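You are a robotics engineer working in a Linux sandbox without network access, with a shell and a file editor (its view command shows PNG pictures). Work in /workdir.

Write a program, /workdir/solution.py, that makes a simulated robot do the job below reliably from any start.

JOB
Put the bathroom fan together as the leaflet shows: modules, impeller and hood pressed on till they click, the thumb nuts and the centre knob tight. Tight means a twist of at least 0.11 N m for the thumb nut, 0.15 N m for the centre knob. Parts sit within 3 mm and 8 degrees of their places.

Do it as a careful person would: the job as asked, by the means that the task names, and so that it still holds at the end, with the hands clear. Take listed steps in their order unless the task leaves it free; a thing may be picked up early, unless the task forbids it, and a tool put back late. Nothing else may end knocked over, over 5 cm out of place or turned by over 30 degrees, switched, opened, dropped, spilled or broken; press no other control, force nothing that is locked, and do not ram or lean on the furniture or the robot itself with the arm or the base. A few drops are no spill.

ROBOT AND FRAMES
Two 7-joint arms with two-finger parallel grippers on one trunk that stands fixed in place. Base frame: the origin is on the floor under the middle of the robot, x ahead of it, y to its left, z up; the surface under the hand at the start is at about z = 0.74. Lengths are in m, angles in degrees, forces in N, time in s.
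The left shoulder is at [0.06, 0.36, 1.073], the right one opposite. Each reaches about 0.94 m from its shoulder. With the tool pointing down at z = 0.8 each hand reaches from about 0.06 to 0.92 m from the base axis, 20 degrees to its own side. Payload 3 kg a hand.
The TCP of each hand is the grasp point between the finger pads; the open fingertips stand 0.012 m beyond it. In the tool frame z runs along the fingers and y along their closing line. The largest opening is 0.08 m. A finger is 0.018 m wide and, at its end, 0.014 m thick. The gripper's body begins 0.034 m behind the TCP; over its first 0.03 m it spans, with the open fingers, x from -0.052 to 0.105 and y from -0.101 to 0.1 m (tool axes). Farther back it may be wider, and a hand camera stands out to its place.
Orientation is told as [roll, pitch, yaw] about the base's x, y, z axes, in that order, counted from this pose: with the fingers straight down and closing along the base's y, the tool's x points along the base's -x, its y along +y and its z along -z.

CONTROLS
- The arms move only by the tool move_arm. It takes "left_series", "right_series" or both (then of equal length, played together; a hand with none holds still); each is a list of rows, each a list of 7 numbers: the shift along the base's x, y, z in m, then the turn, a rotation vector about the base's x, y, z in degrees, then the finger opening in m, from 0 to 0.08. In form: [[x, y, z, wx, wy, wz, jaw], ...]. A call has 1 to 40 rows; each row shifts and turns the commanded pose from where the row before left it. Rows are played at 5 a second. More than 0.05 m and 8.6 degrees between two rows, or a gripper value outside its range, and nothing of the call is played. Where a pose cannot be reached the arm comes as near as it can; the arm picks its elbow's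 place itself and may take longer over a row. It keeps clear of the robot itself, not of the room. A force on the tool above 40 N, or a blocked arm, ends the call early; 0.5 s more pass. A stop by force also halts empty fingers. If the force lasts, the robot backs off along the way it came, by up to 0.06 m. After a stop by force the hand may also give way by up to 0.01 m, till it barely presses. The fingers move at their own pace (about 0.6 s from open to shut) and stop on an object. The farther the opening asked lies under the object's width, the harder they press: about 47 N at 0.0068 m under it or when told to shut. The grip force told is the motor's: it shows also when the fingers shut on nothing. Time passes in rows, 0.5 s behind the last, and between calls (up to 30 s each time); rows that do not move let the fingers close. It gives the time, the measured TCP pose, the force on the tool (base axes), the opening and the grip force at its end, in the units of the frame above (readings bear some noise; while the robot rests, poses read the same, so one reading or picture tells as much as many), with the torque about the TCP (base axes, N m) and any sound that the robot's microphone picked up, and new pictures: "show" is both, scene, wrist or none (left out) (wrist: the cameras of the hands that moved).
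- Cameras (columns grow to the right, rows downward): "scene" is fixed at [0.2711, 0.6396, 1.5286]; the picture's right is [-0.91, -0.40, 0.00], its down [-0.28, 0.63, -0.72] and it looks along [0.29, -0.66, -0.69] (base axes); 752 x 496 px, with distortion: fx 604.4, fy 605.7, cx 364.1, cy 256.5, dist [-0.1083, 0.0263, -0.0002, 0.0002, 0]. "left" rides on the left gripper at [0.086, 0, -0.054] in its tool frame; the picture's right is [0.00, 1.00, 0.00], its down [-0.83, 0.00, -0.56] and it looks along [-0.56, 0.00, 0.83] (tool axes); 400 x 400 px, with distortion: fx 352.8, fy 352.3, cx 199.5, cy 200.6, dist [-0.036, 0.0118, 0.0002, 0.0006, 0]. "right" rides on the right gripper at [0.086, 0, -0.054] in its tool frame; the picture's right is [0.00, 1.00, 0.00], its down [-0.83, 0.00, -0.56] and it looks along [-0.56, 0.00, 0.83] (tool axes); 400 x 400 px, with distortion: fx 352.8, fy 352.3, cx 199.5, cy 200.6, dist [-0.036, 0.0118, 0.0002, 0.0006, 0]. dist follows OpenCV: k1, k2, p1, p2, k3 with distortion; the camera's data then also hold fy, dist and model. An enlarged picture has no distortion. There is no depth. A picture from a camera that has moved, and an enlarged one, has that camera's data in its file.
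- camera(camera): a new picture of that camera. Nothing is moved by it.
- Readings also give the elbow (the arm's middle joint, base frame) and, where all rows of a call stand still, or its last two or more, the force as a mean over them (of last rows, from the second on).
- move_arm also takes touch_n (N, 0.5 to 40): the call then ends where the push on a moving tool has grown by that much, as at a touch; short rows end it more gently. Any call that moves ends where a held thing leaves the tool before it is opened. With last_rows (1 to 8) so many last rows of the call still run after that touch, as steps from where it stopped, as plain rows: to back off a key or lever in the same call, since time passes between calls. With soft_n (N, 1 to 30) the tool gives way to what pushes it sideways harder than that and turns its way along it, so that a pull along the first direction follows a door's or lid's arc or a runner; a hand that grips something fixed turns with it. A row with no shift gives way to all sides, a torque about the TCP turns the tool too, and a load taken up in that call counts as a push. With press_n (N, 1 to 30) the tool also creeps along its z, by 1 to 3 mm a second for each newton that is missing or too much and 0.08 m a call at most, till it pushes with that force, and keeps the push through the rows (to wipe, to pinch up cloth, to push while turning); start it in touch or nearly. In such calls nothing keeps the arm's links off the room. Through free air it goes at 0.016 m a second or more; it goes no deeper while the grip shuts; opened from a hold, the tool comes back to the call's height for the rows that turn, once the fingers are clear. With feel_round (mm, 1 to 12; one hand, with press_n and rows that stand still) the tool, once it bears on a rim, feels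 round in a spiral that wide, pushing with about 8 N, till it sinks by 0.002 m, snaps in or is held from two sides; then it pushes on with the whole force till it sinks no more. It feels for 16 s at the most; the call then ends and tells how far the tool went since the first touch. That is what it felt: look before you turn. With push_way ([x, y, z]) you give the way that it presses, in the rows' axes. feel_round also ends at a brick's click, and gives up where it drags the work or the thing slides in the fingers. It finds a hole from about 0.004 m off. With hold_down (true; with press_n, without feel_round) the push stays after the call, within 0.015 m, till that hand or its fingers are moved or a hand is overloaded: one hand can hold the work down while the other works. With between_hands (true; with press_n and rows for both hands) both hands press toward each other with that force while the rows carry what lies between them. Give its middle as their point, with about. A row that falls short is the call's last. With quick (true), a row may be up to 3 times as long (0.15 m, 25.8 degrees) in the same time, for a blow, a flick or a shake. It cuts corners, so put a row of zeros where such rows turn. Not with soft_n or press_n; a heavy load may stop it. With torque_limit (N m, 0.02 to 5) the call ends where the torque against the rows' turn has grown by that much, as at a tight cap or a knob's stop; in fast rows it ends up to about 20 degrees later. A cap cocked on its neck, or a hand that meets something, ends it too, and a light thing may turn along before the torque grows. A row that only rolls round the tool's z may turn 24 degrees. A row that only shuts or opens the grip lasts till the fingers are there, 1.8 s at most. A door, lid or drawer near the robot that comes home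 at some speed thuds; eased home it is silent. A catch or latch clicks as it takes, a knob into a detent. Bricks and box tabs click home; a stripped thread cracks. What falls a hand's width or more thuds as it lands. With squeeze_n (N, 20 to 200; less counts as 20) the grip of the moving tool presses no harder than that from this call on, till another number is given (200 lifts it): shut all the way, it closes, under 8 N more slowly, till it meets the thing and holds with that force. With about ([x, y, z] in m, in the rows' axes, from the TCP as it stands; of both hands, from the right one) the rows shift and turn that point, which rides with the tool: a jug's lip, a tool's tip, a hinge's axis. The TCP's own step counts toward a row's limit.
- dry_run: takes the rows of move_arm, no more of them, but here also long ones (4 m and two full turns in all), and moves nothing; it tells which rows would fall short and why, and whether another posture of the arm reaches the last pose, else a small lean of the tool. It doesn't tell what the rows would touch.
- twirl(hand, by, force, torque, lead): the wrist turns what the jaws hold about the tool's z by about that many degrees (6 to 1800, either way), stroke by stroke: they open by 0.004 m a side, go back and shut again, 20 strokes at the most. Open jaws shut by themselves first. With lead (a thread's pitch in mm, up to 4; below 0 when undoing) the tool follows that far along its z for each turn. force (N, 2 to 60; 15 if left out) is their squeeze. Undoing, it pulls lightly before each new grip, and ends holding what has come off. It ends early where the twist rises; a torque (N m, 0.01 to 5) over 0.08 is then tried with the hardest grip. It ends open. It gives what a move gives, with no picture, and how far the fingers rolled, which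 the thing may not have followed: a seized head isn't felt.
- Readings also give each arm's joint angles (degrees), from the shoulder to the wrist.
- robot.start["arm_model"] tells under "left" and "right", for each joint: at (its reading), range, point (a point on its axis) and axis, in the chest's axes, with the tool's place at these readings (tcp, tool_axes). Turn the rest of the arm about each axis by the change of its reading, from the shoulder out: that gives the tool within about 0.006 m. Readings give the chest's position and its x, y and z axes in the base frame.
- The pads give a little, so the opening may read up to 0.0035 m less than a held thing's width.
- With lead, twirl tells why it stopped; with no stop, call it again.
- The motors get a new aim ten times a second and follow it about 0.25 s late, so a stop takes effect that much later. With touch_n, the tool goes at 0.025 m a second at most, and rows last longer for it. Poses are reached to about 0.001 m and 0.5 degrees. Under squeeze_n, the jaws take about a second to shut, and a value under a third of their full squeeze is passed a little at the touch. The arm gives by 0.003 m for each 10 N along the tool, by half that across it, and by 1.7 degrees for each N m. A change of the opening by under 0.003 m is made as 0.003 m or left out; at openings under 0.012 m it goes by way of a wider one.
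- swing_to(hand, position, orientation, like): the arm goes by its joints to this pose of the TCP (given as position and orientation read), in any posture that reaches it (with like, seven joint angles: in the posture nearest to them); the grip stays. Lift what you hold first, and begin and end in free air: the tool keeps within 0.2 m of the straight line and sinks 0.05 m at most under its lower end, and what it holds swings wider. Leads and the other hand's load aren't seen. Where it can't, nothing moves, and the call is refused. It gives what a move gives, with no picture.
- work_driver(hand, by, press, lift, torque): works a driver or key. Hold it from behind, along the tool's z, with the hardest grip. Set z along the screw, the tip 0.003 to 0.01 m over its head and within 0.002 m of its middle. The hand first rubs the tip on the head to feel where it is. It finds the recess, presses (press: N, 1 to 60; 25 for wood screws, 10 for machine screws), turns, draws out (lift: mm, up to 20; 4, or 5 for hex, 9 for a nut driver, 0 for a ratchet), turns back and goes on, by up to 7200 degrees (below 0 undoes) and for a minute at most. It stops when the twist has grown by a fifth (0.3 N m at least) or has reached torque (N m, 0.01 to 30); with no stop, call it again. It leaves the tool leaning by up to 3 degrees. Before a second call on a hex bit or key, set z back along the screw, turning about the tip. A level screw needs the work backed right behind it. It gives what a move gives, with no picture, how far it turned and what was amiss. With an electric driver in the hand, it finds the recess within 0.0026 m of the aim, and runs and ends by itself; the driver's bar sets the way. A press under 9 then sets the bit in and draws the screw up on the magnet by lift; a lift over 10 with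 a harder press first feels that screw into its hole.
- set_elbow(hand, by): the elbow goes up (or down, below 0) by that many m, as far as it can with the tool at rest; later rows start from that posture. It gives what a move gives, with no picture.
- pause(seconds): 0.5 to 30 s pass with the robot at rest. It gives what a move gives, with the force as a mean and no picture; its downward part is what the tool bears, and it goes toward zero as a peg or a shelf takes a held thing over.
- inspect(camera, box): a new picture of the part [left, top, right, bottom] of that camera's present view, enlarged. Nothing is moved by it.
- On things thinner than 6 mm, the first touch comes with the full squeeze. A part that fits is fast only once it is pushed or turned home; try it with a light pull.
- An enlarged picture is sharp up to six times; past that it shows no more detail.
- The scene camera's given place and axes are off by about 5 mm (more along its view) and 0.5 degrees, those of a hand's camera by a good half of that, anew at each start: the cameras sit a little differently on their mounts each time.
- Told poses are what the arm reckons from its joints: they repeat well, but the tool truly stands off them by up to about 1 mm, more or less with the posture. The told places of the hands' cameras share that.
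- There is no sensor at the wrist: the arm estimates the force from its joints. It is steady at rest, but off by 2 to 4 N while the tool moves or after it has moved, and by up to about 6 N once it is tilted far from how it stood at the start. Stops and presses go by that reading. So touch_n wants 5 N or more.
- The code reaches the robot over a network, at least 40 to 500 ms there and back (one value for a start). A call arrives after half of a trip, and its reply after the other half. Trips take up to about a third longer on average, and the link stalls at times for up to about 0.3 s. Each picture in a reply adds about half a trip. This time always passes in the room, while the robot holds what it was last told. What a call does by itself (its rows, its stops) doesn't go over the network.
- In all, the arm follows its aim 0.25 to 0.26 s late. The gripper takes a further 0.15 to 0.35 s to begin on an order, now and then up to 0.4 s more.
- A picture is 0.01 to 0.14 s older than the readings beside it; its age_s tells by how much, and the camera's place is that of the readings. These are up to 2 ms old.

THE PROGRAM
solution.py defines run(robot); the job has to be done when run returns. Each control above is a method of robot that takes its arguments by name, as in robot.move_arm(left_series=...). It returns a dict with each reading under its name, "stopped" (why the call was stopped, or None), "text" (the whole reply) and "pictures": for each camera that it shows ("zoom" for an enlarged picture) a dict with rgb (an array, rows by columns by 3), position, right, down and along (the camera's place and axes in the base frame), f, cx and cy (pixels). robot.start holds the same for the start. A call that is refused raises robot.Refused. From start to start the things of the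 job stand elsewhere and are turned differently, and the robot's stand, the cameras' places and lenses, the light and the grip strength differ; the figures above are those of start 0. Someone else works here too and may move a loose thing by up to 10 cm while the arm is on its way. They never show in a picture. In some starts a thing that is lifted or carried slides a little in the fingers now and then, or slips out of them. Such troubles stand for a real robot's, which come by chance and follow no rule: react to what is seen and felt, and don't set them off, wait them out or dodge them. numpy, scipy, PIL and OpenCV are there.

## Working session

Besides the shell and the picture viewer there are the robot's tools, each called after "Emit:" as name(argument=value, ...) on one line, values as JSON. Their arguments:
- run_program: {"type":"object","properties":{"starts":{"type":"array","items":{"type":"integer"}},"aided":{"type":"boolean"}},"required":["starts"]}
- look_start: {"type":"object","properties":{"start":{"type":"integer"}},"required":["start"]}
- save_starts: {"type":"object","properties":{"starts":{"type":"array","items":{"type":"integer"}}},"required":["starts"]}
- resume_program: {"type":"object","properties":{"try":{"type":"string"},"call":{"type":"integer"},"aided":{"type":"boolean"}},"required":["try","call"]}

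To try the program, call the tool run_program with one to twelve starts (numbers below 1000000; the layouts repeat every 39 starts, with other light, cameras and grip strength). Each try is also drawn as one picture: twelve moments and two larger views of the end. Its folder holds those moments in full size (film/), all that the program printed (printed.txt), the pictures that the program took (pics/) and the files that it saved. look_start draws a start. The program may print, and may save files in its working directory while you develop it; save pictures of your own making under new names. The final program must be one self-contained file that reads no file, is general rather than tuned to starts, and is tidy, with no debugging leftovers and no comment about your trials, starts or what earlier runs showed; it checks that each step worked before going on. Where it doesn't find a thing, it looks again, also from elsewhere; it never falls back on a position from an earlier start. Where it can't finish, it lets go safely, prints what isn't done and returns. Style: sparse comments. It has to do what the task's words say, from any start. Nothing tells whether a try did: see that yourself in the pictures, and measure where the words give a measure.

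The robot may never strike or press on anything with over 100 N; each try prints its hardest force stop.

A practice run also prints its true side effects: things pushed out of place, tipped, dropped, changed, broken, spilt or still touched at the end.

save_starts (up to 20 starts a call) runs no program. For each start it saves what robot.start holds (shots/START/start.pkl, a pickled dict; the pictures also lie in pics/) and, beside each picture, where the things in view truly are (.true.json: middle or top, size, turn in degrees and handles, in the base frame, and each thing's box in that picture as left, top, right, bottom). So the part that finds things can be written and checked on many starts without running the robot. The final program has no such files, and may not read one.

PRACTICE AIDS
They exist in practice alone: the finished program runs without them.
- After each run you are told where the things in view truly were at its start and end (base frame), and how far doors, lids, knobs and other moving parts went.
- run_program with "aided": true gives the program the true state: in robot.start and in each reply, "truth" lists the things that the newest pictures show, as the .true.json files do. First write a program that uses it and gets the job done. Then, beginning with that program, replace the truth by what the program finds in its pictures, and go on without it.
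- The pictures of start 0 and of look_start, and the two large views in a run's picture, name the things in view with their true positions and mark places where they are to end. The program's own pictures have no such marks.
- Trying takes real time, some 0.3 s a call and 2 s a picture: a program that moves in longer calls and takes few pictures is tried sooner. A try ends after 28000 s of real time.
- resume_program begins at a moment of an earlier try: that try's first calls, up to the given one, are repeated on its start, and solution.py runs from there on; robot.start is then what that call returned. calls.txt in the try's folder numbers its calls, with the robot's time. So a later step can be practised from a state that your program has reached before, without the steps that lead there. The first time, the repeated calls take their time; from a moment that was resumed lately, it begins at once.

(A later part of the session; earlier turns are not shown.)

```bash
cd /workdir; ls; ls dev dev/src tmp | head -150; wc -l dev/src/*; cat dev/build.sh
```

```text
__pycache__
data_e1
data_e2
dev
mont.py
pics
runs
shots
solution.py
start0
tmp
truth.pkl
dev:
build.sh
dbg.py
e1.py
e2.py
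ed.py
m1.py
m2.py
m3.py
m4.py
m5.py
m6.py
meas.py
off.py
old
resume.sh
s1.py
s2.py
src
t1.py
t2.py
t20.py
t21.py
t22.py
t23.py
t24.py
t3.py
t4.py
t5.py
t6.py
t7.py
t8.py
t9.py
t_common.py
t_phys.py
t_truth5.py
u1.py
x1.py
x_core.py

dev/src:
10_geom.py
20_models.py
30_vision.py
40_arm.py
50_plan.py
60_bench.py
70_job.py

tmp:
a.png
a.py
b.png
b.py
bushes.py
c.png
cal.pkl
cmp.py
cmp2.py
e.py
hold.py
hold2.py
kn.py
knob.py
lay.py
lib.py
m.png
m_all.png
maps.png
maps.py
mc.py
odd.py
oval.py
p.py
p11.py
p_bush.png
p_cap.png
p_disc.png
p_hood.png
p_hum.png
p_imp.png
p_knob.png
p_mat.png
p_motor.png
p_nut.png
p_timer.png
plan.py
prof.py
q1.pkl
q2.pkl
q4.pkl
q6.pkl
refit.py
slides.py
tries.py
tum.py
  141 dev/src/10_geom.py
  226 dev/src/20_models.py
  274 dev/src/30_vision.py
  163 dev/src/40_arm.py
  161 dev/src/50_plan.py
  381 dev/src/60_bench.py
  362 dev/src/70_job.py
 1708 total
#!/bin/bash
# usage: build.sh [extra dev files...]
cd /workdir; cat dev/src/*.py > solution.py; for f in "$@"; do cat dev/$f >> solution.py; done; python3 -m py_compile solution.py
```

```bash
cd /workdir; cat dev/src/10_geom.py dev/src/20_models.py
```

```text
"""Puts the bathroom fan together.

Lengths are in mm and angles in degrees, in the base frame with z counted from the table top.
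Poses are 4 x 4 matrices.
"""
import itertools
import re
from collections import namedtuple
from contextlib import suppress
from copy import copy
from dataclasses import dataclass, replace

import cv2
import numpy as np
from numpy.linalg import inv, norm
from scipy.spatial import ConvexHull
from scipy.spatial.transform import Rotation

TABLE = np.array([0.0, 0.0, 740.0])
X, Y, Z = np.eye(3)


class Trouble(Exception):
    """A step did not work."""


class Lost(Trouble):
    """A thing is nowhere to be seen."""


# ---------------------------------------------------------------- geometry

def shift(x=0.0, y=0.0, z=0.0):
    pose = np.eye(4)
    pose[:3, 3] = x, y, z
    return pose


def turn(x=0.0, y=0.0, z=0.0):
    pose = np.eye(4)
    pose[:3, :3] = cv2.Rodrigues(np.radians([x, y, z]).astype(float))[0]
    return pose


def flat(x, y, z=0.0, yaw=0.0):
    return shift(x, y, z) @ turn(z=yaw)


DOWN = turn(y=180)


def tool(x, y, z, yaw=0.0, tilt=0.0):
    """A hand pose. A positive tilt lowers the camera's side."""
    return flat(x, y, z, yaw) @ turn(y=-tilt) @ DOWN


def place(pose, points):
    return np.asarray(points, float) @ pose[:3, :3].T + pose[:3, 3]


def place_all(poses, points):
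    return points @ poses[:, :3, :3].transpose(0, 2, 1) + poses[:, None, :3, 3]


def spun(pose, angle, centre):
    """A pose turned about the vertical through a point."""
    return flat(*centre[:2], 0, angle) @ shift(*-np.asarray(centre[:2])) @ pose


def level(pose, z):
    return shift(z=z - pose[2, 3]) @ pose


def rotvec(pose):
    return Rotation.from_matrix(pose[:3, :3]).as_rotvec(degrees=True)


def wrap(angle, period=360.0):
    return (angle + period / 2) % period - period / 2


def heading(vector):
    return np.degrees(np.arctan2(vector[..., 1], vector[..., 0]))


def lean(pose):
    return np.degrees(np.arccos(np.clip(pose[..., 2, 2], -1, 1)))


def lying(pose):
    return 45 < lean(pose) < 135


def apart(a, b):
    return norm((a - b)[..., :2], axis=-1)


def excess(value, limit):
    return np.maximum(value - limit, 0)


def spoke(angles):
    a = np.radians(angles)
    return np.stack([np.cos(a), np.sin(a), 0 * a], -1)


def block(xs, ys, zs):
    return np.array(list(itertools.product(xs, ys, zs)), float)


def lattice(xs, ys, zs, step):
    """Points all over the surface of a block."""
    points = block(*(np.linspace(a, b, int(np.ceil((b - a) / step)) + 1) for a, b in (xs, ys, zs)))
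    return points[np.any((points == points.min(0)) | (points == points.max(0)), 1)]


def drum(radius, low, high, at=(0, 0), n=16):
    rim = spoke(np.arange(n) * 360 / n) * radius + (*at[:2], 0)
    return np.vstack([rim + low * Z, rim + high * Z])


class Shape:
    """A body made of convex solids, each given by its corners."""

    def __init__(self, *solids):
        self.solids = solids
        self.faces = [np.unique(ConvexHull(solid).equations.round(4), axis=0) for solid in solids]
        self.corners = np.vstack(solids)
        self.middle = (self.corners.min(0) + self.corners.max(0)) / 2
        self.radius = norm(self.corners - self.middle, axis=1).max()

    def hides(self, pose, points, eye):
        """Which points the body keeps from the eye. Its own skin hides nothing."""
        points, eye = place(inv(pose), points), place(inv(pose), eye)
        hidden = np.zeros(len(points), bool)
        for faces in self.faces:
            a, b = (p @ faces[:, :3].T + faces[:, 3] + 0.9 for p in (points, eye))
            crossing = a / np.where(a == b, 1, a - b)
            enter = np.where(a > 0, np.where(b > 0, 1, crossing), 0).max(1)
            hidden |= enter < np.where((a <= 0) & (b > 0), crossing, 1).min(1)
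        return hidden

# ---------------------------------------------------------------- what the parts look like
# An edge model has one row per sample: point, tangent, outward direction, the normals of the two
# faces that meet there (equal for a marking), and the colour by which inside exceeds outside.

BRIGHT = np.ones(3) / 3
DARK = -BRIGHT
GREEN = np.array([-0.5, 1.0, -0.5])
BLUE = np.array([-0.8, 0.0, 0.8])
WARM = -BLUE
ANY = np.zeros(3)


def samples(points, tangent, out, face, other, colour):
    return np.stack(np.broadcast_arrays(points, tangent, out, face, other, colour), 1).astype(float)


def circle(radius, z, colour, face=None, at=(0, 0), angles=None, inward=False, facing=Z):
    """A marking on a level face or, with face, the outline of a cylinder's end."""
    out = spoke(np.arange(0, 360, 7.5) if angles is None else np.asarray(angles, float))
    points, tangent = out * radius + (*at[:2], z), np.cross(Z, out)
    if face is None:
        return samples(points, tangent, -out if inward else out, facing, facing, colour)
    return samples(points, tangent, out + face, face, out, colour)


def line(a, b, out, colour, faces=(Z, Z), n=8, margin=0.12):
    a, b = np.array(a, float), np.array(b, float)
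    points = a + np.outer(np.linspace(margin, 1 - margin, n), b - a)
    return samples(points, (b - a) / norm(b - a), out, *faces, colour)


def oblong(width, depth, z, colour, face=None, at=(0, 0), n=8, margin=0.12):
    half, rows = np.array([width, depth, 0]) / 2, []
    for out in (X, Y, -X, -Y):
        middle, along = out * half + (*at[:2], z), np.cross(Z, out) * half
        kind = (out, colour, (Z, Z)) if face is None else (out + face, colour, (face, out))
        rows.append(line(middle - along, middle + along, *kind, n, margin))
    return np.vstack(rows)


def rounded(points, tangent, face, other, rounding, colour):
    """The outline of the rounded edge between two faces, in three facets."""
    rows = []
    for a in (0, 30, 60):
        first, middle, last = (face * c + other * s for c, s, _ in spoke(a + np.array([0, 15, 30])))
        rows.append(samples(points + rounding * (middle - face - other), tangent, middle, first, last, colour))
    return np.vstack(rows)


def mantle(radius, low, high, colour):
    return np.vstack([line(*(spoke(a) * radius + np.outer((low, high), Z)), spoke(a), colour,
                           (spoke(a - 8), spoke(a + 8)), int(3 + (high - low) / 4)) for a in range(0, 360, 15)])


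def cylinder(radius, height, rounding, colour):
    out = spoke(np.arange(0, 360, 7.5))
    ends = [rounded(out * radius + z * Z, np.cross(Z, out), face, out, rounding, colour)
            for z, face in ((0, -Z), (height, Z))]
    return np.vstack([*ends, mantle(radius, rounding, height - rounding, colour)])


def cuboid(xs, ys, zs, rounding, colour):
    ends, axes, rows = np.array([xs, ys, zs], float), np.eye(3), []
    for k, i, j in itertools.product(range(3), (0, 1), (0, 1)):
        u, v = (k + 1) % 3, (k + 2) % 3
        along = np.outer(np.interp(np.linspace(0.12, 0.88, 10), (0, 1), ends[k]), axes[k])
        faces = axes[u] * (2 * i - 1), axes[v] * (2 * j - 1)
        rows.append(rounded(along + axes[u] * ends[u, i] + axes[v] * ends[v, j], axes[k], *faces, rounding, colour))
    return np.vstack(rows)


STUDS = spoke(np.array([90, 210, 330])) * 55
SOCKETS = {"timer module": (-53, 57), "humidity module": (53, 57), "capacitor": (0, -61)}
PITCH = 0.8
TINTS = {"timer module": GREEN, "humidity module": BLUE}


def plate_edges():
    rows = [oblong(163.9, 163.9, 19.9, DARK, n=14), oblong(181.6, 181.6, 0.2, BRIGHT, -Z, n=10),
            circle(13.6, 15.5, WARM, Z, SOCKETS["capacitor"]),
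            circle(10.55, 15.5, X, at=SOCKETS["capacitor"], inward=True)]
    for name, tint in TINTS.items():
        rows.append(oblong(25.1, 11, 13.8, DARK, at=SOCKETS[name], n=6, margin=0.2))
        rows.append(oblong(35.7, 21.7, 13.8, tint, Z, SOCKETS[name], 7))
    for a in range(0, 360, 30):
        rows.append(circle(39.8, 4.1, DARK, angles=a + np.linspace(7, 23, 4)))
        rows.append(circle(25.95, 4.1, DARK, angles=a + np.linspace(8, 22, 3), inward=True))
        for out in (spoke(a + 90), spoke(a - 90)):
            ends = np.outer((26, 40), spoke(a)) + 1.65 * out + 4.8 * Z
            rows.append(line(*ends, out + Z, BRIGHT, (Z, out), 3, 0.25))
    return np.vstack(rows)


def plate_shape():
    walls = [place(turn(z=a), block((82, 84.5), (-84.5, 84.5), (4, 20))) for a in range(0, 360, 90)]
    studs = [drum(radius, 4, top, stud, 8) for stud in STUDS for radius, top in ((7.5, 10), (2.7, 37))]
    sockets = [block((-18, 18), (-11, 11), (4, 14)) + (*SOCKETS[name], 0) for name in TINTS]
    return Shape(block((-91, 91), (-91, 91), (0, 4)), drum(13.6, 4, 15.5, SOCKETS["capacitor"]),
                 *walls, *studs, *sockets)


def motor_edges():
    rows = [circle(20.85, 35.7, ANY, Z), circle(6, 39.4, ANY, angles=range(0, 360, 15))]
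    for stud in STUDS:
        a = heading(stud)
        rows.append(circle(3.25, 14.3, DARK, at=stud, angles=range(0, 360, 20)))
        rows.append(circle(9.55, 14.3, ANY, Z, stud, a + np.linspace(-115, 115, 20)))
        rows.append(circle(9.55, 14.3, BRIGHT, -Z, stud, a + np.linspace(-115, 115, 12)))
        for out in (spoke(a + 90), spoke(a - 90)):
            rows.append(line(*(np.outer((30, 48), spoke(a)) + 7.05 * out + 14.3 * Z), out + Z, ANY, (Z, out), 6))
    return np.vstack(rows)


def motor_shape():
    arms = [np.vstack([drum(9.4, 11, 14.3, stud, 8), drum(5, 11, 14.3, n=4)]) for stud in STUDS]
    return Shape(drum(21, 0, 35.7), drum(3, 35, 57.5, n=8), *arms)


def knob_edges():
    return np.vstack([circle(12.5, 14.6, BRIGHT), circle(12.7, 0.3, ANY, -Z, angles=range(0, 360, 15)),
                      circle(12.6, 0, ANY, facing=-Z), circle(2.7, 0, DARK, facing=-Z, angles=range(0, 360, 15)),
                      mantle(12.9, 0.5, 12.5, ANY)])


def hood_edges():
    out = spoke(np.add.outer(np.arange(0, 360, 45), (12, 22.5, 33)).ravel())
    rows = [oblong(177.7, 177.7, 77.7, BRIGHT, Z, n=24),
            samples(out * 49.6 + 77.8 * Z, np.cross(Z, out), Z - out, Z, -out, BRIGHT)]
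    for radius, side in itertools.product((22.2, 29.17, 36.14, 43.1), (out, -out)):
        rows.append(samples(out * radius + side * 1.35 + 78.1 * Z, np.cross(Z, out), Z + side, Z, side, BRIGHT))
    for a, side in itertools.product(range(0, 360, 45), (90, -90)):
        ends = np.outer((25.7, 46.6), spoke(a)) + 1.68 * spoke(a + side) + 78.1 * Z
        rows.append(line(*ends, spoke(a + side) + Z, BRIGHT, (Z, spoke(a + side)), 4, 0))
    return np.vstack(rows)


def module_edges(name):
    return np.vstack([cuboid((-18.05, 18.05), (-11, 11), (8.8, 36), 1.5, TINTS[name]),
                      cuboid((-11.9, 11.9), (-4.9, 4.9), (0, 9.1), 0.7, DARK - TINTS[name] / 2)])


def leaflet_edges():
    foot, top = np.array([-45.0, 0, 0]), np.array([148.0, 0, 265])
    face = (np.cross(top - foot, Y) / norm(top - foot),) * 2
    sides = [line(foot + 210 * out, top + 210 * out, out, BRIGHT, face, 30, 0.02) for out in (Y, -Y)]
    return np.vstack([line(foot - 210 * Y, foot + 210 * Y, foot - top, BRIGHT, face, 30, 0.02), *sides])


def leaflet_shape():
    slope = np.linspace((-45, 0), (148, 265), 7)
    return Shape(*(np.vstack([block([x], (-210, 210), (0, z)) for x, z in pair]) for pair in zip(slope, slope[1:])))


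# Tones are logarithms of brightness, red over blue and green over both, relative to the table,
# followed by how much each may vary.
TABLE_TONE = (0, 0, 0, 0.35, 0.05, 0.05)
WHITE = (0.55, 0.07, 0, 0.2, 0.06, 0.05)
SLOTTED = (0.05, 0.07, 0, 0.5, 0.07, 0.05)
STEEL = (0.22, 0.09, 0, 0.25, 0.04, 0.05)
BLACK = (-1.1, 0.05, 0, 0.45, 0.15, 0.1)


@dataclass(eq=False)
class Kind:
    name: str
    shape: Shape
    edges: np.ndarray
    patches: tuple           # the height at which they are seen, then rings: inner and outer radius, tone
    period: int = 0          # the turn after which it is the same again; 0 if round
    count: int = 1
    grip: float = 0.0        # height of the TCP on it
    widths: tuple = ()       # where it is held, along its x, y and z
    squeeze: float = 40.0
    soft: bool = False       # goes oval in the grip
    rests: tuple = (np.eye(4),)
    tumbles: int = 20        # how far a fall may tip it; 90 if it is the same either way up

    @property
    def least_seen(self):
        return max(20, self.shape.radius / 3)


def module(name, tone):
    shape = Shape(block((-18, 18), (-11, 11), (8.8, 36)), block((-12, 12), (-5, 5), (0, 8.8)))
    rests = np.eye(4), shift(z=11) @ turn(x=90) @ shift(z=-22), shift(z=18) @ turn(y=90) @ shift(z=-22)
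    return Kind(name, shape, module_edges(name), (18, (0, 11, tone), (32, 38, TABLE_TONE)), 180,
                grip=33, widths=(36, 22, 36), squeeze=200, rests=rests, tumbles=180)


PLATE = Kind("back plate", plate_shape(), plate_edges(),
             (4, (0, 21, WHITE), (29, 37, (-0.2, 0.07, 0, 0.35, 0.07, 0.05)), (44, 70, WHITE),
              (115, 140, TABLE_TONE)), 360)
HOOD = Kind("hood", Shape(block((-89, 89), (-89, 89), (0, 78)), drum(15, 78, 97), drum(3, 97, 122, n=8)),
            hood_edges(), (78, (22, 47, (0.15, 0.07, 0, 0.25, 0.07, 0.05)), (55, 84, WHITE), (130, 160, TABLE_TONE)),
            90, grip=95, widths=(30, 30), squeeze=200)
LEAFLET = Kind("leaflet", leaflet_shape(), leaflet_edges(), (), 360)
DISC = Kind("front disc", Shape(drum(72, 0, 3, n=24), drum(20, 3, 16)),
            np.vstack([circle(71.6, 3, BRIGHT, Z), circle(71.6, 0, WARM, -Z), circle(3.58, 16, DARK)]),
            (3, (24, 66, (0.53, 0.19, 0.03, 0.2, 0.06, 0.05)), (77, 84, TABLE_TONE)), grip=18, widths=(40, 40))
MAT = Kind("filter mat", Shape(drum(60, 0, 4.2, n=24), drum(24, 4, 15)),
           np.vstack([circle(60.3, 4.7, DARK, Z), circle(56.25, 4.4, BRIGHT), circle(24.1, 14.8, DARK, Z),
                      circle(24.05, 4.2, DARK, -Z)]),
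           (8, (0, 21, BLACK), (30, 50, (0.3, -0.18, 0, 0.2, 0.07, 0.05))), grip=18, widths=(48, 48))
IMPELLER = Kind("impeller", Shape(drum(17, 0, 25.3), drum(48, 0, 14.5)),
                np.vstack([circle(3.37, 24.9, DARK), circle(17, 24.9, ANY, Z)]),
                (16, (0, 38, (-0.12, -0.68, 0.38, 0.35, 0.2, 0.12))), grip=28.5, widths=(34, 34), squeeze=200)
MOTOR = Kind("motor", motor_shape(), motor_edges(), (35, (0, 19, STEEL), (36, 46, TABLE_TONE)), 120,
             grip=28, widths=(42, 42))
TIMER = module("timer module", (-0.08, -0.08, 0.52, 0.35, 0.12, 0.15))
HUMIDITY = module("humidity module", (-0.03, -0.8, 0.02, 0.35, 0.22, 0.1))
CAPACITOR = Kind("capacitor", Shape(drum(10, 0, 34)),
                 np.vstack([cylinder(10, 34, 2, WARM), circle(7, 34.2, DARK)]),
                 (22, (0, 9, (-0.15, 1.0, 0, 0.4, 0.4, 0.08)), (28, 34, TABLE_TONE)), grip=34, widths=(20, 20, 34),
                 tumbles=180)
NUT = Kind("thumb nut", Shape(drum(10, 0, 12)),
           np.vstack([cylinder(10.1, 12, 1.1, WARM), circle(2.65, 11.6, DARK, Z)]),
           (9, (0, 8, (-0.06, 0.8, 0.22, 0.4, 0.3, 0.08)), (16, 21, TABLE_TONE)), count=3, grip=14, widths=(20, 20, 12),
           tumbles=90)
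BUSH = Kind("rubber bush", Shape(drum(8, 0, 10)), cylinder(8, 10, 1.4, DARK),
            (6, (0, 6, BLACK), (14, 19, TABLE_TONE)), count=3, grip=13.5, widths=(16, 16, 10),
            squeeze=20, soft=True, tumbles=90)
KNOB = Kind("centre knob", Shape(drum(13, 0, 14.6)), knob_edges(), (15, (0, 10, STEEL), (19, 24, TABLE_TONE)),
            grip=16, widths=(26, 26, 17), tumbles=180)
LANDMARKS = (PLATE, HOOD, LEAFLET)
KINDS = (*LANDMARKS, DISC, MAT, IMPELLER, TIMER, HUMIDITY, CAPACITOR, NUT, BUSH, MOTOR, KNOB)
```

```bash
cd /workdir; cat dev/src/30_vision.py dev/src/40_arm.py
```

```text
# ---------------------------------------------------------------- measuring in pictures

Match = namedtuple("Match", "view points pixels normals seen")
Fit = namedtuple("Fit", "pose support seen")
GRID = np.stack(np.meshgrid(np.arange(260, 1160, 2), np.arange(-800, 800, 2), [0]), -1)[:, :, 0]


def camera_pose(picture):
    u, _, v = np.linalg.svd(np.array([picture[k] for k in ("right", "down", "along")], float).T)
    pose = shift(*(np.array(picture["position"]) * 1000 - TABLE))
    pose[:3, :3] = u @ v
    return pose


class View:
    """An undistorted picture, its camera, and the shapes and poses of what may stand in the way."""

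    def __init__(self, picture, mount, blockers):
        self.told = camera_pose(picture)
        self.pose = self.told @ mount
        self.f, self.centre = picture["f"], np.array([picture["cx"], picture["cy"]])
        self.image = cv2.GaussianBlur(picture["rgb"].astype(np.float32), (0, 0), 0.8)
        self.size = np.array(self.image.shape[1::-1])
        self.blockers = blockers

    def project(self, points):
        local = (points - self.pose[:3, 3]) @ self.pose[:3, :3]
        return local[..., :2] / np.maximum(local[..., 2:], 1.0) * self.f + self.centre

    def scale(self, point):
        return self.f / norm(point - self.pose[:3, 3])

    def shows(self, pixels):
        return np.all((pixels > 3) & (pixels < self.size - 4), -1)

    def uncovered(self, floor=0.0, ignored=()):
        """Marks the pixels that show nothing known above some height."""
        mask = np.ones(self.image.shape[:2], np.float32)
        for shape, pose in self.blockers:
            for solid in (place(pose, solid) for solid in shape.solids):
                if solid[:, 2].max() > floor + 1 and shape not in ignored:
                    solid[:, 2] = np.maximum(solid[:, 2], floor)
                    pixels = np.clip(self.project(solid), -9000, 9000)
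                    cv2.fillConvexPoly(mask, cv2.convexHull(pixels.round().astype(np.int32)), 0)
        return cv2.erode(mask, np.ones((3, 3)))


def sample(image, pixels):
    pixels = pixels.astype(np.float32)
    return cv2.remap(image, pixels[..., 0], pixels[..., 1], cv2.INTER_LINEAR, borderMode=cv2.BORDER_REPLICATE)


def ring_mean(values, inner, outer):
    """The mean of values on the grid over a ring about each place."""
    steps = np.arange(-(outer // 2), outer // 2 + 1) * 2
    distance = np.hypot(*np.meshgrid(steps, steps))
    ring = ((distance >= inner) & (distance <= outer)).astype(np.float32)
    return cv2.filter2D(values, -1, ring / ring.sum())


def peaks(score, ground, least, spacing, most):
    found = []
    while len(found) < most and score.max() > least:
        found.append(ground.reshape(-1, 3)[score.argmax()])
        score = score * (apart(ground, found[-1]) >= spacing)
    return found


def candidates(view, kind, ground=GRID):
    """Places where the picture has a kind's colours, the likeliest first: on the bare table, or on some ground."""
    free = view.uncovered()
    tones = np.log(view.image + 12) @ np.array([BRIGHT, (1, 0, -1), GREEN], np.float32).T
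    half = len(free) // 2
    far = tones[half:][free[half:] > 0]
    if not len(far):
        return []
    low, high = np.percentile(far[:, 0], (10, 45))
    tones -= np.median(far[(far[:, 0] >= low) & (far[:, 0] <= high)], 0)
    z, *rings = kind.patches
    if ground is not GRID:
        free = view.uncovered(ignored=[other.shape for other in (PLATE, MOTOR, IMPELLER, HOOD, DISC)])
        rings = [ring for ring in rings if ring[2] is not TABLE_TONE]
    pixels = view.project(ground + z * Z)
    shown, score = sample(free, pixels) * view.shows(pixels), 1.0
    for inner, outer, tone in rings:
        like = np.exp(-0.5 * np.sum(((tones - tone[:3]) / tone[3:]) ** 2, 2)).astype(np.float32)
        seen, alike = (ring_mean(part, inner, outer) for part in (shown, shown * sample(like, pixels)))
        score = score * np.maximum(alike, 0) / np.maximum(seen, 0.4 if tone is TABLE_TONE else 0.85)
    return peaks(score ** (1 / len(rings)), ground, 0.3, kind.shape.radius + 4, kind.count + (1 if ground is GRID else 4))


def oddities(view, kind, ground):
    """Places on the flat parts of some ground where the picture has edges that run all ways."""
    pixels = view.project(ground + 3 * Z)
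    floors, areas = np.unique(ground[..., 2].round(), return_counts=True)
    shown = sum(sample(cv2.erode(view.uncovered(floor), np.ones((7, 7))), pixels)
                * cv2.erode(np.float32(np.abs(ground[..., 2] - floor) < 1), np.ones((3, 3)))
                for floor in floors[areas > 2200]) * view.shows(pixels)
    slope, angle = cv2.cartToPolar(*np.gradient(np.log(view.image + 12).mean(2)))
    busy, a, b = (ring_mean(shown * sample(np.clip(slope - 0.025, 0, 0.1) * part, pixels), 0, kind.shape.radius + 2)
                  for part in (1, np.cos(2 * angle), np.sin(2 * angle)))
    return peaks(busy - np.hypot(a, b), ground, 0.002, kind.shape.radius + 10, 8)


def visible(view, kind, pose):
    """The model's samples that the camera sees, with their pixels and outward normals there."""
    eye, points = view.pose[:3, 3], place(pose, kind.edges[:, 0])
    tangent, out, face, other = np.moveaxis(kind.edges[:, 1:5] @ pose[:3, :3].T, 1, 0)
    sight = (points - eye) / norm(points - eye, axis=1, keepdims=True)
    a, b = np.sum(sight * face, 1), np.sum(sight * other, 1)
    pixels = view.project(points)
    keep = np.where(np.all(face == other, 1), a < -0.1, a * b < 0) & view.shows(pixels)
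    for shape, at in [(kind.shape, pose), *view.blockers]:
        near = keep & (norm(np.cross(sight, place(at, shape.middle) - eye), axis=1) < shape.radius)
        if near.any():
            keep[near] = ~shape.hides(at, points[near], eye)
    along = view.project(points + 0.1 * tangent) - pixels
    normals = along[:, ::-1] * (1, -1) / (norm(along, axis=1, keepdims=True) + 1e-9)
    normals *= np.sign(np.sum(normals * (view.project(points + 0.1 * out) - pixels), 1))[:, None]
    return kind.edges[keep], pixels[keep], normals[keep]


def contrast(step, colours):
    """Strength of a colour step (samples x trials x rgb) in the sense that each sample expects."""
    signed = np.einsum("nsk,nk->ns", step, colours)
    return np.where(colours.any(1)[:, None], signed, norm(step, axis=2) / 2)


def match(view, kind, pose, window):
    """Looks across each visible sample for its edge."""
    edges, pixels, normals = visible(view, kind, pose)
    if not len(edges):
        return Match(view, edges[:, 0], pixels, normals, 0)
    steps = np.arange(-window - 1, window + 1.01, 0.5)
    track = pixels[:, None] + normals[:, None] * steps[:, None]
    aside = normals[:, None, ::-1] * (1.5, -1.5)
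    profile = sum(sample(view.image, track + k * aside) for k in (-1, 0, 1)) / 3
    strength = contrast(profile[:, :-2] - profile[:, 2:], edges[:, 5])
    best = np.argmax(strength[:, 1:-1], 1) + 1
    a, b, c = (strength[np.arange(len(best)), best + k] for k in (-1, 0, 1))
    offset = steps[best + 1] + 0.25 * np.clip((a - c) / np.minimum(a - 2 * b + c, -1e-6), -2, 2)
    good = (b > 2.0) & (b >= a) & (b >= c)
    return Match(view, edges[good, 0], (pixels + normals * offset[:, None])[good], normals[good], len(edges))


def residuals(matches, pose):
    """By how many pixels a model misses the edges that were found for it."""
    return np.concatenate([np.sum((m.view.project(place(pose, m.points)) - m.pixels) * m.normals, 1) for m in matches])


def nudge(step):
    return shift(*step[:3]) @ turn(*step[3:])


def adjust(misses, start, spread, width):
    """Robust Gauss-Newton on misses(x), with x held near zero by its expected spread."""
    x, free = start.copy(), np.flatnonzero(spread)
    for _ in range(3):
        miss = misses(x)
        slope = np.stack([(misses(x + 0.01 * np.eye(len(x))[k]) - miss) / 0.01 for k in free], 1)
        weight = 0.3 / (1 + (miss / width) ** 2) / width ** 2
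        prior = 1 / spread[free] ** 2
        x[free] -= np.linalg.solve(slope.T @ (slope * weight[:, None]) + np.diag(prior),
                                   slope.T @ (weight * miss) + prior * x[free])
    return x


def fit(views, kind, pose, spread, reach=2.0, frame=None):
    """Refines a pose that is within reach mm. spread: how far it may shift and turn in frame's axes."""
    middle = place(pose, kind.shape.middle)
    frame = shift(*middle) if frame is None else frame
    spread, x, rest, scale = np.array(spread, float), np.zeros(6), inv(frame) @ pose, views[0].scale(middle)

    def misses(x):
        return residuals(matches, frame @ nudge(x) @ rest)

    for window in np.geomspace(max(3.0, reach * scale), max(2.5, 0.4 * scale), 5):
        matches = [match(view, kind, frame @ nudge(x) @ rest, window) for view in views]
        x = adjust(misses, x, spread, max(0.6, window / 4))
    seen = sum(found.seen for found in matches)
    return Fit(frame @ nudge(x) @ rest, np.sum(np.abs(misses(x)) < max(1.0, 0.25 * scale)) / max(seen, 1), seen)


def merit(found):
    return (2 * found.support - 1) * found.seen / (found.seen + 40)


def agreement(view, image, kind, pose, offsets, blur, mask=None):
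    """How well a model's edges agree with a blurred picture at each of some shifts."""
    shown, _, normals = visible(view, kind, pose)
    if len(shown) < 8:
        return np.zeros(len(offsets))
    shown, normals = shown[::1 + len(shown) // 120], normals[::1 + len(shown) // 120, None]
    pixels = view.project(place(pose, shown[:, 0])[:, None] + offsets)
    step = sample(image, pixels - normals * blur) - sample(image, pixels + normals * blur)
    votes = np.tanh(contrast(step, shown[:, 5]) / 20) * view.shows(pixels)
    if mask is not None:
        votes = 0.3 + (votes - 0.3) * sample(mask, pixels)
    return votes.sum(0) / (len(shown) + 8)


def snap(view, kind, poses, reach, steps=12):
    """The best of some poses, each tried at level shifts of up to reach mm."""
    scale = view.scale(poses[0][:3, 3])
    blur = max(1.0, reach * scale / steps)
    image = cv2.GaussianBlur(view.image, (0, 0), blur * 0.7)
    grid = np.arange(-reach, reach + 0.01, blur / scale)
    offsets = block(grid, grid, [0])
    scores = np.array([agreement(view, image, kind, pose, offsets, blur) for pose in poses])
    pose, offset = np.unravel_index(scores.argmax(), scores.shape)
    return shift(*offsets[offset]) @ poses[pose]


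def settle(view, kind, poses, reach, steps=12):
    """Finds a thing that rests at its known height, within reach mm of one of some poses."""
    pose = snap(view, kind, poses, reach, steps)
    if reach > 25:
        pose = snap(view, kind, [spun(pose, a, pose[:3, 3]) for a in range(-6, 7, 2)], reach / 6)
    return fit([view], kind, pose, (5, 5, 0.05, 0, 0, 3 if kind.period or lean(pose) > 10 else 0), 2 + reach / 40)


def attitudes(kind):
    """Turns about its middle in which a thing may have come to rest after a fall."""
    step = 10 if kind.tumbles < 90 else 22.5 if kind.period else 15
    spins = np.arange(0, kind.period or 1, min(step, 700 / kind.shape.radius))
    for tilt in np.arange(0, kind.tumbles + 1, step):
        ways = np.linspace(0, 360, max(1, round(360 * spoke(tilt)[1] / step)), endpoint=False)
        for way, spin in itertools.product(ways, spins):
            yield turn(z=way) @ turn(x=tilt) @ turn(z=spin) @ shift(*-kind.shape.middle * Z)


def tumble(views, kind, spot, relief):
    """Finds a thing that lies anyhow about a spot, from one or several sides."""
    reach, extent = min(30, 6 + 0.7 * kind.shape.radius), np.ptp(kind.shape.corners, axis=0)
    grid = np.linspace(-reach, reach, 19)
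    box, sheet, step = block(grid, grid, grid), block(grid, grid, [0]), grid[1] - grid[0]
    over, near = (relief.clearance((spot + box)[:, None], margin) for margin in (0, 6))
    box = box[((over > extent.min() / 2 - 3) & (near < extent.max() / 2 + 5)) | ~box.any(1)]
    poses = [shift(*spot) @ attitude for attitude in attitudes(kind)]
    scores = np.zeros((len(poses), len(box)), np.float32) - np.float32(norm(box, axis=1) / reach / 50)
    for view in views:
        # A shift along the line of sight changes nothing, so a sheet of shifts across it stands for the whole box.
        axes = np.linalg.svd([spot - view.pose[:3, 3]])[2][::-1]
        cell = np.clip(((box @ axes[:2].T + reach) / step).round().astype(int), 0, len(grid) - 1) @ (len(grid), 1)
        blur = max(1.0, 0.8 * step * view.scale(spot))
        image, bare = cv2.GaussianBlur(view.image, (0, 0), blur * 0.7), copy(view)
        mask, bare.blockers = cv2.erode(view.uncovered(spot[2] + 5), np.ones((int(blur),) * 2)), []
        for pose, score in zip(poses, scores):
            score += agreement(bare, image, kind, pose, sheet @ axes, blur, mask)[cell]
    fits = []
    for k in np.argsort(-scores.max(1))[:4 * len(views)]:
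        pose = fit(views, kind, shift(*box[scores[k].argmax()]) @ poses[k], (3, 3, 3, 12, 12, 12), 1.5 * step).pose
        own = [fit([view], kind, pose, (0.4, 0.4, 0.4, 0, 0, 0), 1.0) for view in views]
        seen = sum(found.seen for found in own)
        fits.append(Fit(pose, sum(found.support * found.seen for found in own) / max(seen, 1), seen))
    return max(fits, key=merit)


def calibrate(views, kind, pose, mount):
    """The camera's true seat on its mount, from several views of one thing that stands on the table."""
    spread = np.array([3, 3, 3, 0.3, 0.3, 0.3] + [9, 9, 0, 0, 0, 9] + [0.25, 0.25, 0.25] * len(views), float)
    x = np.concatenate([mount[:3, 3], rotvec(mount), np.zeros(len(spread) - 6)])
    own = [fit([view], kind, snap(view, kind, [pose], 12), (5, 5, 5, 0.5, 0.5, 2), 3.0).pose for view in views]
    matches = [match(view, kind, at, 2.5) for view, at in zip(views, own)]

    def misses(x):
        for view, error in zip(views, x[12:].reshape(-1, 3)):
            view.pose = shift(*error) @ view.told @ nudge(x[:6])
        return residuals(matches, pose @ nudge(x[6:12]))

    for width in (8.0, 2.0, 0.6):
        x = adjust(misses, x, spread, width)
    return nudge(x[:6]), pose @ nudge(x[6:12]), np.median(np.abs(misses(x)))

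# ---------------------------------------------------------------- one arm

CAMERA = np.array([[0, -0.828, -0.5607, 86], [1, 0, 0, 0], [0, -0.5607, 0.828, -54], [0, 0, 0, 1]])
STRETCH = 712.0     # the farthest that the wrist gets from the shoulder
SWING = 150.0       # how far the hand turns either way from the middle of its range
FINGER = lattice((-9.5, 9.5), (-1, 16), (-10, 12), 4.5), lattice((-12, 12), (3, 27), (-35, -10), 8)
BODY = np.vstack([lattice((-22, 22), (-104, 104), (-50, -35), 10), lattice((-32, 32), (-104, 104), (-105, -50), 12),
                  lattice((-54, -30), (-45, 45), (-82, -46), 10), lattice((-45, 45), (-45, 45), (-200, -105), 18),
                  place(CAMERA, lattice((-24, 24), (-13, 13), (-26, 0), 9))])


def fingers(gap):
    return [(solid + Y * gap / 2) * (1, side, 1) for solid in FINGER for side in (1, -1)]


class Arm:
    def __init__(self, robot, side):
        self.robot, self.side = robot, side
        self.sign = 1 if side == "left" else -1
        self.shoulder = np.array([60.0, 360 * self.sign, 333])
        self.lens = robot.start["pictures"].get(side) or robot.camera(camera=side)["pictures"][side]
        self.mount = np.eye(4)
        self.clicked = False
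        self.load, self.hold, self.width = None, None, 0.0
        self.take(robot.start)
        self.aim, self.jaw = self.pose, 80.0
        self.camera = inv(self.pose) @ camera_pose(self.lens)

    def take(self, reply):
        self.pose = shift(*(np.array(reply[self.side + "_position"]) * 1000 - TABLE))
        self.pose[:3, :3] = Rotation.from_euler("xyz", reply[self.side + "_orientation"], degrees=True).as_matrix()
        self.pose = self.pose @ DOWN
        self.gap = reply[self.side + "_finger_gap"] * 1000
        self.force = np.array(reply[self.side + "_wrist_force"])
        self.twist = reply[self.side + "_wrist_torque"][2]
        self.joints = np.array(reply[self.side + "_joint angles"])
        self.stop = reply["stopped"] or ("out of reach" if "out of reach" in reply["text"] else None)
        self.clicked |= bool(re.search("heard:.*(snap|click)", reply["text"]))
        self.carry()

    def carry(self):
        if self.load:
            self.load.pose = self.pose @ self.hold

    @property
    def at(self):
        return self.pose[:3, 3]

    @property
    def holding(self):
        return -6 < self.gap - self.width < 2

    @property
    def wound_up(self):
        return abs(self.joints[2]) > 80 or abs(self.joints[4]) > 140

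    @property
    def level_frame(self):
        """A level frame at the TCP with y along the fingers' closing line."""
        return flat(*self.at, heading(self.pose[:3, 1]) - 90)

    def middle_yaw(self, poses):
        return heading(poses[..., :3, 3] - self.shoulder) - 45 * self.sign

    def yaw(self, poses):
        """The turn about the vertical, counted so that the wrist never passes through its stop."""
        upright, middle = poses @ DOWN, self.middle_yaw(poses)
        angle = np.arctan2(upright[..., 1, 0] - upright[..., 0, 1], upright[..., 0, 0] + upright[..., 1, 1])
        return middle + wrap(np.degrees(angle) - middle)

    def wrist(self, poses):
        axis = poses[..., :3, 2]
        flange = poses[..., :3, 3] - 207 * axis
        out = flange - self.shoulder
        out -= np.sum(out * axis, -1, keepdims=True) * axis
        return flange - 88 * out / norm(out, axis=-1, keepdims=True)

    def stretch(self, poses):
        return norm(self.wrist(poses) - self.shoulder, axis=-1)

    def drawn_in(self, pose):
        """The pose, or one nearer to the shoulder if it is out of reach."""
        return shift(*spoke(heading(self.shoulder - pose[:3, 3])) * 1.15 * excess(self.stretch(pose), STRETCH)) @ pose

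    def between(self, a, b, pace=45.0):
        """Poses from a to b, a row apart."""
        a, b = (np.r_[p[:3, 3], self.yaw(p), rotvec(turn(z=-self.yaw(p)) @ p @ DOWN)] for p in (a, b))
        n = int(np.ceil(max(1, norm((b - a)[:3]) / pace, norm((b - a)[3:]) / 8)))
        return [flat(*v[:4]) @ turn(*v[4:]) @ DOWN for v in np.linspace(a, b, n + 1)[1:]]

    def play(self, poses, **options):
        """Moves through poses. Tells whether the last one was reached without a stop."""
        rows = [np.r_[(b - a)[:3, 3] / 1000, rotvec(b @ inv(a)), self.jaw / 1000].round(7).tolist()
                for a, b in zip([self.aim, *poses], poses)]
        for first in range(0, len(rows), 40):
            self.take(self.robot.move_arm(**{self.side + "_series": rows[first:first + 40]}, **options))
            if self.stop:
                self.aim = self.pose
                return False
        self.aim = poses[-1]
        return True

    def go(self, *goals, pace=45.0, **options):
        """Moves through free air."""
        path = sum((self.between(a, b, pace) for a, b in zip([self.aim, *goals], goals)), [self.aim])
        if not self.play(path[1:], **options):
            trouble = Trouble(f"the {self.side} hand was stopped: {self.stop}")
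            if self.stop == "out of reach":
                near = np.argmin([norm((pose - self.pose) * (100, 100, 100, 1)) for pose in path])
                self.play(self.between(self.pose, path[near]) + path[near::-1])
            raise trouble
        # The readings scatter about the commanded pose, so half the difference is taken for drift.
        self.aim = self.aim @ nudge(np.r_[(inv(self.aim) @ self.pose)[:3, 3], rotvec(inv(self.aim) @ self.pose)] / 2)

    def feel(self, goal, force=7.0):
        """Moves until it touches something. Tells whether it did."""
        return not self.play(self.between(self.aim, goal, 2.2), touch_n=force)

    def roll(self, angle, pace, **options):
        """Turns the upright hand about its own axis."""
        steps = np.linspace(0, angle, int(abs(angle) / pace + 0.999) + 1)[1:]
        return not len(steps) or self.play([self.aim @ turn(z=-step) for step in steps], **options)

    def grip(self, opening, **options):
        self.jaw = opening
        self.play([self.aim], **options)

    def unwind(self):
        """Brings the shoulder back to its usual posture, with the hand ending where it is."""
        like = [-self.sign * heading(self.at - self.shoulder), 15, 0, 110, 0, 55, self.joints[6]]
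        orientation = Rotation.from_matrix((self.pose @ DOWN)[:3, :3]).as_euler("xyz", degrees=True)
        with suppress(self.robot.Refused):
            self.take(self.robot.swing_to(hand=self.side, position=((self.at + TABLE) / 1000).tolist(),
                                          orientation=orientation.tolist(), like=np.round(like, 1).tolist()))
            self.aim = self.pose

    def twirl(self, angle, torque):
        """Screws down what is between the fingers, and backs off. Gives the angle and whether the torque was met."""
        reply = self.robot.twirl(hand=self.side, by=angle, torque=torque, lead=PITCH)
        self.take(reply)
        self.aim, self.jaw = self.pose, self.gap
        rolled = re.search(r"fingers rolled: (-?[\d.]+)", reply["text"])
        reached = "twist" in (self.stop or "")
        self.play([shift(z=25) @ self.aim])
        self.roll(-self.sign * (self.joints[6] + 45), 20)
        return float(rolled[1]) if rolled else 0.0, reached

    def picture(self, point=None, radius=None):
        """The whole picture, or an enlargement about a point."""
        size = np.array(self.lens["rgb"].shape[1::-1])
        box = np.r_[0, 0, size]
        if point is not None:
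            local = place(inv(self.pose @ self.camera @ self.mount), point)
            local[2] = max(local[2], 1.0)
            half = np.clip(self.lens["f"] * radius / local[2], 34, size.min() / 2)
            middle = local[:2] / local[2] * self.lens["f"] + (self.lens["cx"], self.lens["cy"])
            middle = np.clip(middle, half, size - half)
            box = np.r_[middle - half, middle + half]
        picture = self.robot.inspect(camera=self.side, box=box.round().astype(int).tolist())["pictures"]["zoom"]
        self.pose = camera_pose(picture) @ inv(self.camera)
        self.carry()
        return picture
```

```bash
cd /workdir; cat dev/src/50_plan.py
```

```text
# ---------------------------------------------------------------- where the hands can go

@dataclass(eq=False)
class Thing:
    kind: Kind
    pose: np.ndarray
    mounted: bool = False

    @property
    def middle(self):
        return place(self.pose, self.kind.shape.middle * Z)

    @property
    def corners(self):
        return place(self.pose, self.kind.shape.corners)

    @property
    def stands(self):
        return lean(self.pose) < 2 and self.pose[2, 3] < 2

    @property
    def outline(self):
        ring = cv2.convexHull(self.corners[:, :2].astype(np.float32))[:, 0]
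        sides = zip(ring, np.roll(ring, 1, 0))
        return np.vstack([np.linspace(a, b, int(norm(b - a) / 12) + 1, endpoint=False) for a, b in sides])


CELL, CORNER, CELLS = 2.0, np.array([100, -900]), np.array([600, 900])


def cells(points):
    return np.stack([(points[..., k] - CORNER[k]) / CELL for k in (0, 1)], -1).astype(np.float32)


def read(values, points):
    """What a map of the table holds at some points."""
    rows = cells(points).reshape(len(points), -1, 2)
    return cv2.remap(values, rows, None, cv2.INTER_NEAREST).reshape(points.shape[:-1])


def solids(things):
    return [place(thing.pose, solid) for thing in things for solid in thing.kind.shape.solids]


def chart(bodies):
    """A map of the table with the height of the highest solid at each place."""
    heights = np.zeros(CELLS[::-1], np.float32)
    for solid in bodies:
        ring = cv2.convexHull(np.clip(cells(solid).round(), 0, CELLS - 1).astype(np.int32))
        x, y, width, depth = cv2.boundingRect(ring)
        rows, columns = np.nonzero(cv2.fillConvexPoly(np.zeros((depth, width), np.uint8), ring - (x, y), 1))
        tops = np.full(len(rows), solid[:, 2].max())
        for face in np.unique(ConvexHull(solid).equations.round(3), axis=0):
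            if 0.5 < face[2] < 1:
                tops = np.minimum(tops, -((np.c_[columns + x, rows + y] * CELL + CORNER) @ face[:2] + face[3]) / face[2])
        heights[rows + y, columns + x] = np.maximum(heights[rows + y, columns + x], tops)
    return heights


def distances(marked):
    return cv2.distanceTransform((~marked).astype(np.uint8), cv2.DIST_L2, 5) * CELL


class Relief:
    """The heights of some things, also widened by margins."""

    def __init__(self, things):
        disc = cv2.getStructuringElement(cv2.MORPH_ELLIPSE, (7, 7))
        self.wide = {0: chart(solids(things))}
        for narrow, margin in ((0, 6), (6, 12), (12, 60)):
            self.wide[margin] = cv2.dilate(self.wide[narrow], disc, iterations=(margin - narrow) // 6)

    def clearance(self, points, margin):
        return (points[..., 2] - read(self.wide[margin], points)).min(-1)

    def under_forearm(self, arm, poses):
        wrist = arm.wrist(poses)
        return self.clearance(wrist[:, None] + (arm.shoulder - wrist)[:, None] * [[0], [0.1], [0.2]], 60) - 55

    def costs(self, arm, poses, opening):
        """How awkward some hand poses are; infinite for those that are out of reach or in something."""
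        stretch, swing = arm.stretch(poses), np.abs(arm.yaw(poses) - arm.middle_yaw(poses))
        across = -arm.sign * poses[:, 1, 3]
        cost = (lean(poses @ DOWN) / 7) ** 2 + excess(stretch, 670) / 2 + swing / 60 + excess(across, 60) / 10
        cramp = 300 - apart(arm.wrist(poses), arm.shoulder)
        cost += excess(cramp, 0) / 2
        cost[(stretch > STRETCH) | (swing > SWING) | (across > 240) | (cramp > 70)] = np.inf
        for points, margin, room, price in ((np.vstack(fingers(opening)), 0, 0.5, np.inf), (BODY, 6, 4, np.inf),
                                            (np.vstack(fingers(opening + 12)), 6, 0.5, 12), (BODY, 12, 9, 12)):
            left = np.flatnonzero(np.isfinite(cost))
            if len(left):
                cost[left[self.clearance(place_all(poses[left], points), margin) < room]] += price
        return np.where(self.under_forearm(arm, poses) < 0, np.inf, cost)

    def lift(self, arm, poses):
        """By how much each of some poses has to rise for the hand and its load to pass over everything."""
        points = [BODY, *fingers(max(arm.jaw, arm.gap))]
        if arm.load:
            corners = arm.load.kind.shape.corners
            points.append(place(arm.hold, lattice(*zip(corners.min(0), corners.max(0)), 14)))
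        return 14 - np.minimum(self.clearance(place_all(poses, np.vstack(points)), 12), self.under_forearm(arm, poses))


def tilted(point, yaws, tilts=(-52, -46, -40, -33, -26, *range(-20, 21, 5), 26, 33)):
    """Hand poses whose fingertips reach down to a point."""
    return np.array([tool(*point[:2], point[2] + spoke(abs(tilt)) @ (12, 9, 0), yaw, tilt)
                     for yaw in yaws for tilt in tilts])


def grasps(thing):
    """Groups of hand poses that hold a thing, each with the width between the fingers."""
    kind, pose = thing.kind, thing.pose
    if lean(pose) < 6 and kind.widths[0] == kind.widths[1]:
        return [(tilted(place(pose, Z * (kind.grip - 12)), range(0, 360, 10)), kind.widths[0])]
    groups = []
    for k, width in enumerate(kind.widths):
        point = place(pose, Z * (kind.grip - 12))
        if lean(pose) > 45:
            point = place(pose, Z * kind.widths[2] * (0.5 if k == 2 else 0.87)) - 6.5 * Z
        point[2] = max(point[2], thing.corners[:, 2].min() + 1.5)
        across = np.cross(pose[:3, 2], Z) if k == 0 and kind.widths[0] == kind.widths[1] else pose[:3, k]
        if abs(across[2]) < 0.3:
            groups.append((tilted(point, heading(across) + np.array([90, -90])), width))
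    return groups


def clutches(thing):
    """Groups of hand poses that get a small thing out of an awkward place, though it may turn in them."""
    groups = []
    for yaw in range(0, 180, 15):
        across = spoke(yaw + 90)
        spans = (thing.corners - thing.middle) @ across
        point = thing.middle + across * (spans.max() + spans.min()) / 2 - 3.5 * Z
        if np.ptp(spans) < 60:
            groups.append((tilted(point, (yaw, yaw + 180), range(-30, 31, 15)), np.ptp(spans)))
    return groups


def plainest(kind, pose):
    """The plainest pose for a thing that was measured to lie so."""
    middle, axis = place(pose, kind.shape.middle * Z), pose[:3, 2]
    if not kind.period:
        axis = -axis if kind.tumbles == 90 and axis @ (Z - 0.3 * X) < 0 else axis
        tipped = flat(*middle, heading(axis) + 90) @ turn(x=np.degrees(np.arccos(axis[2].clip(-1, 1))))
        pose = tipped @ shift(*-kind.shape.middle * Z)
    if np.abs(place(pose, kind.shape.corners) - kind.shape.corners)[:, 2].max() < 2 + kind.shape.radius / 40:
        return flat(*middle[:2], 0, heading(pose[:3, 0]))
    return pose


def raised(thing, angle):
    """A thing's pose on the table at the origin, turned towards upright by some angle."""
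    axis = np.cross(thing.pose[:3, 2], Z) if 10 < lean(thing.pose) < 170 else thing.pose[:3, 0]
    tipped = Thing(thing.kind, turn(*angle * axis / norm(axis)) @ thing.pose)
    return shift(*-tipped.middle[:2], -tipped.corners[:, 2].min()) @ tipped.pose


def turns(pose, kind):
    """A pose in each of the turns that make no difference."""
    return np.array([spun(pose, a, pose[:3, 3]) for a in range(0, 360, kind.period or 15)])
```

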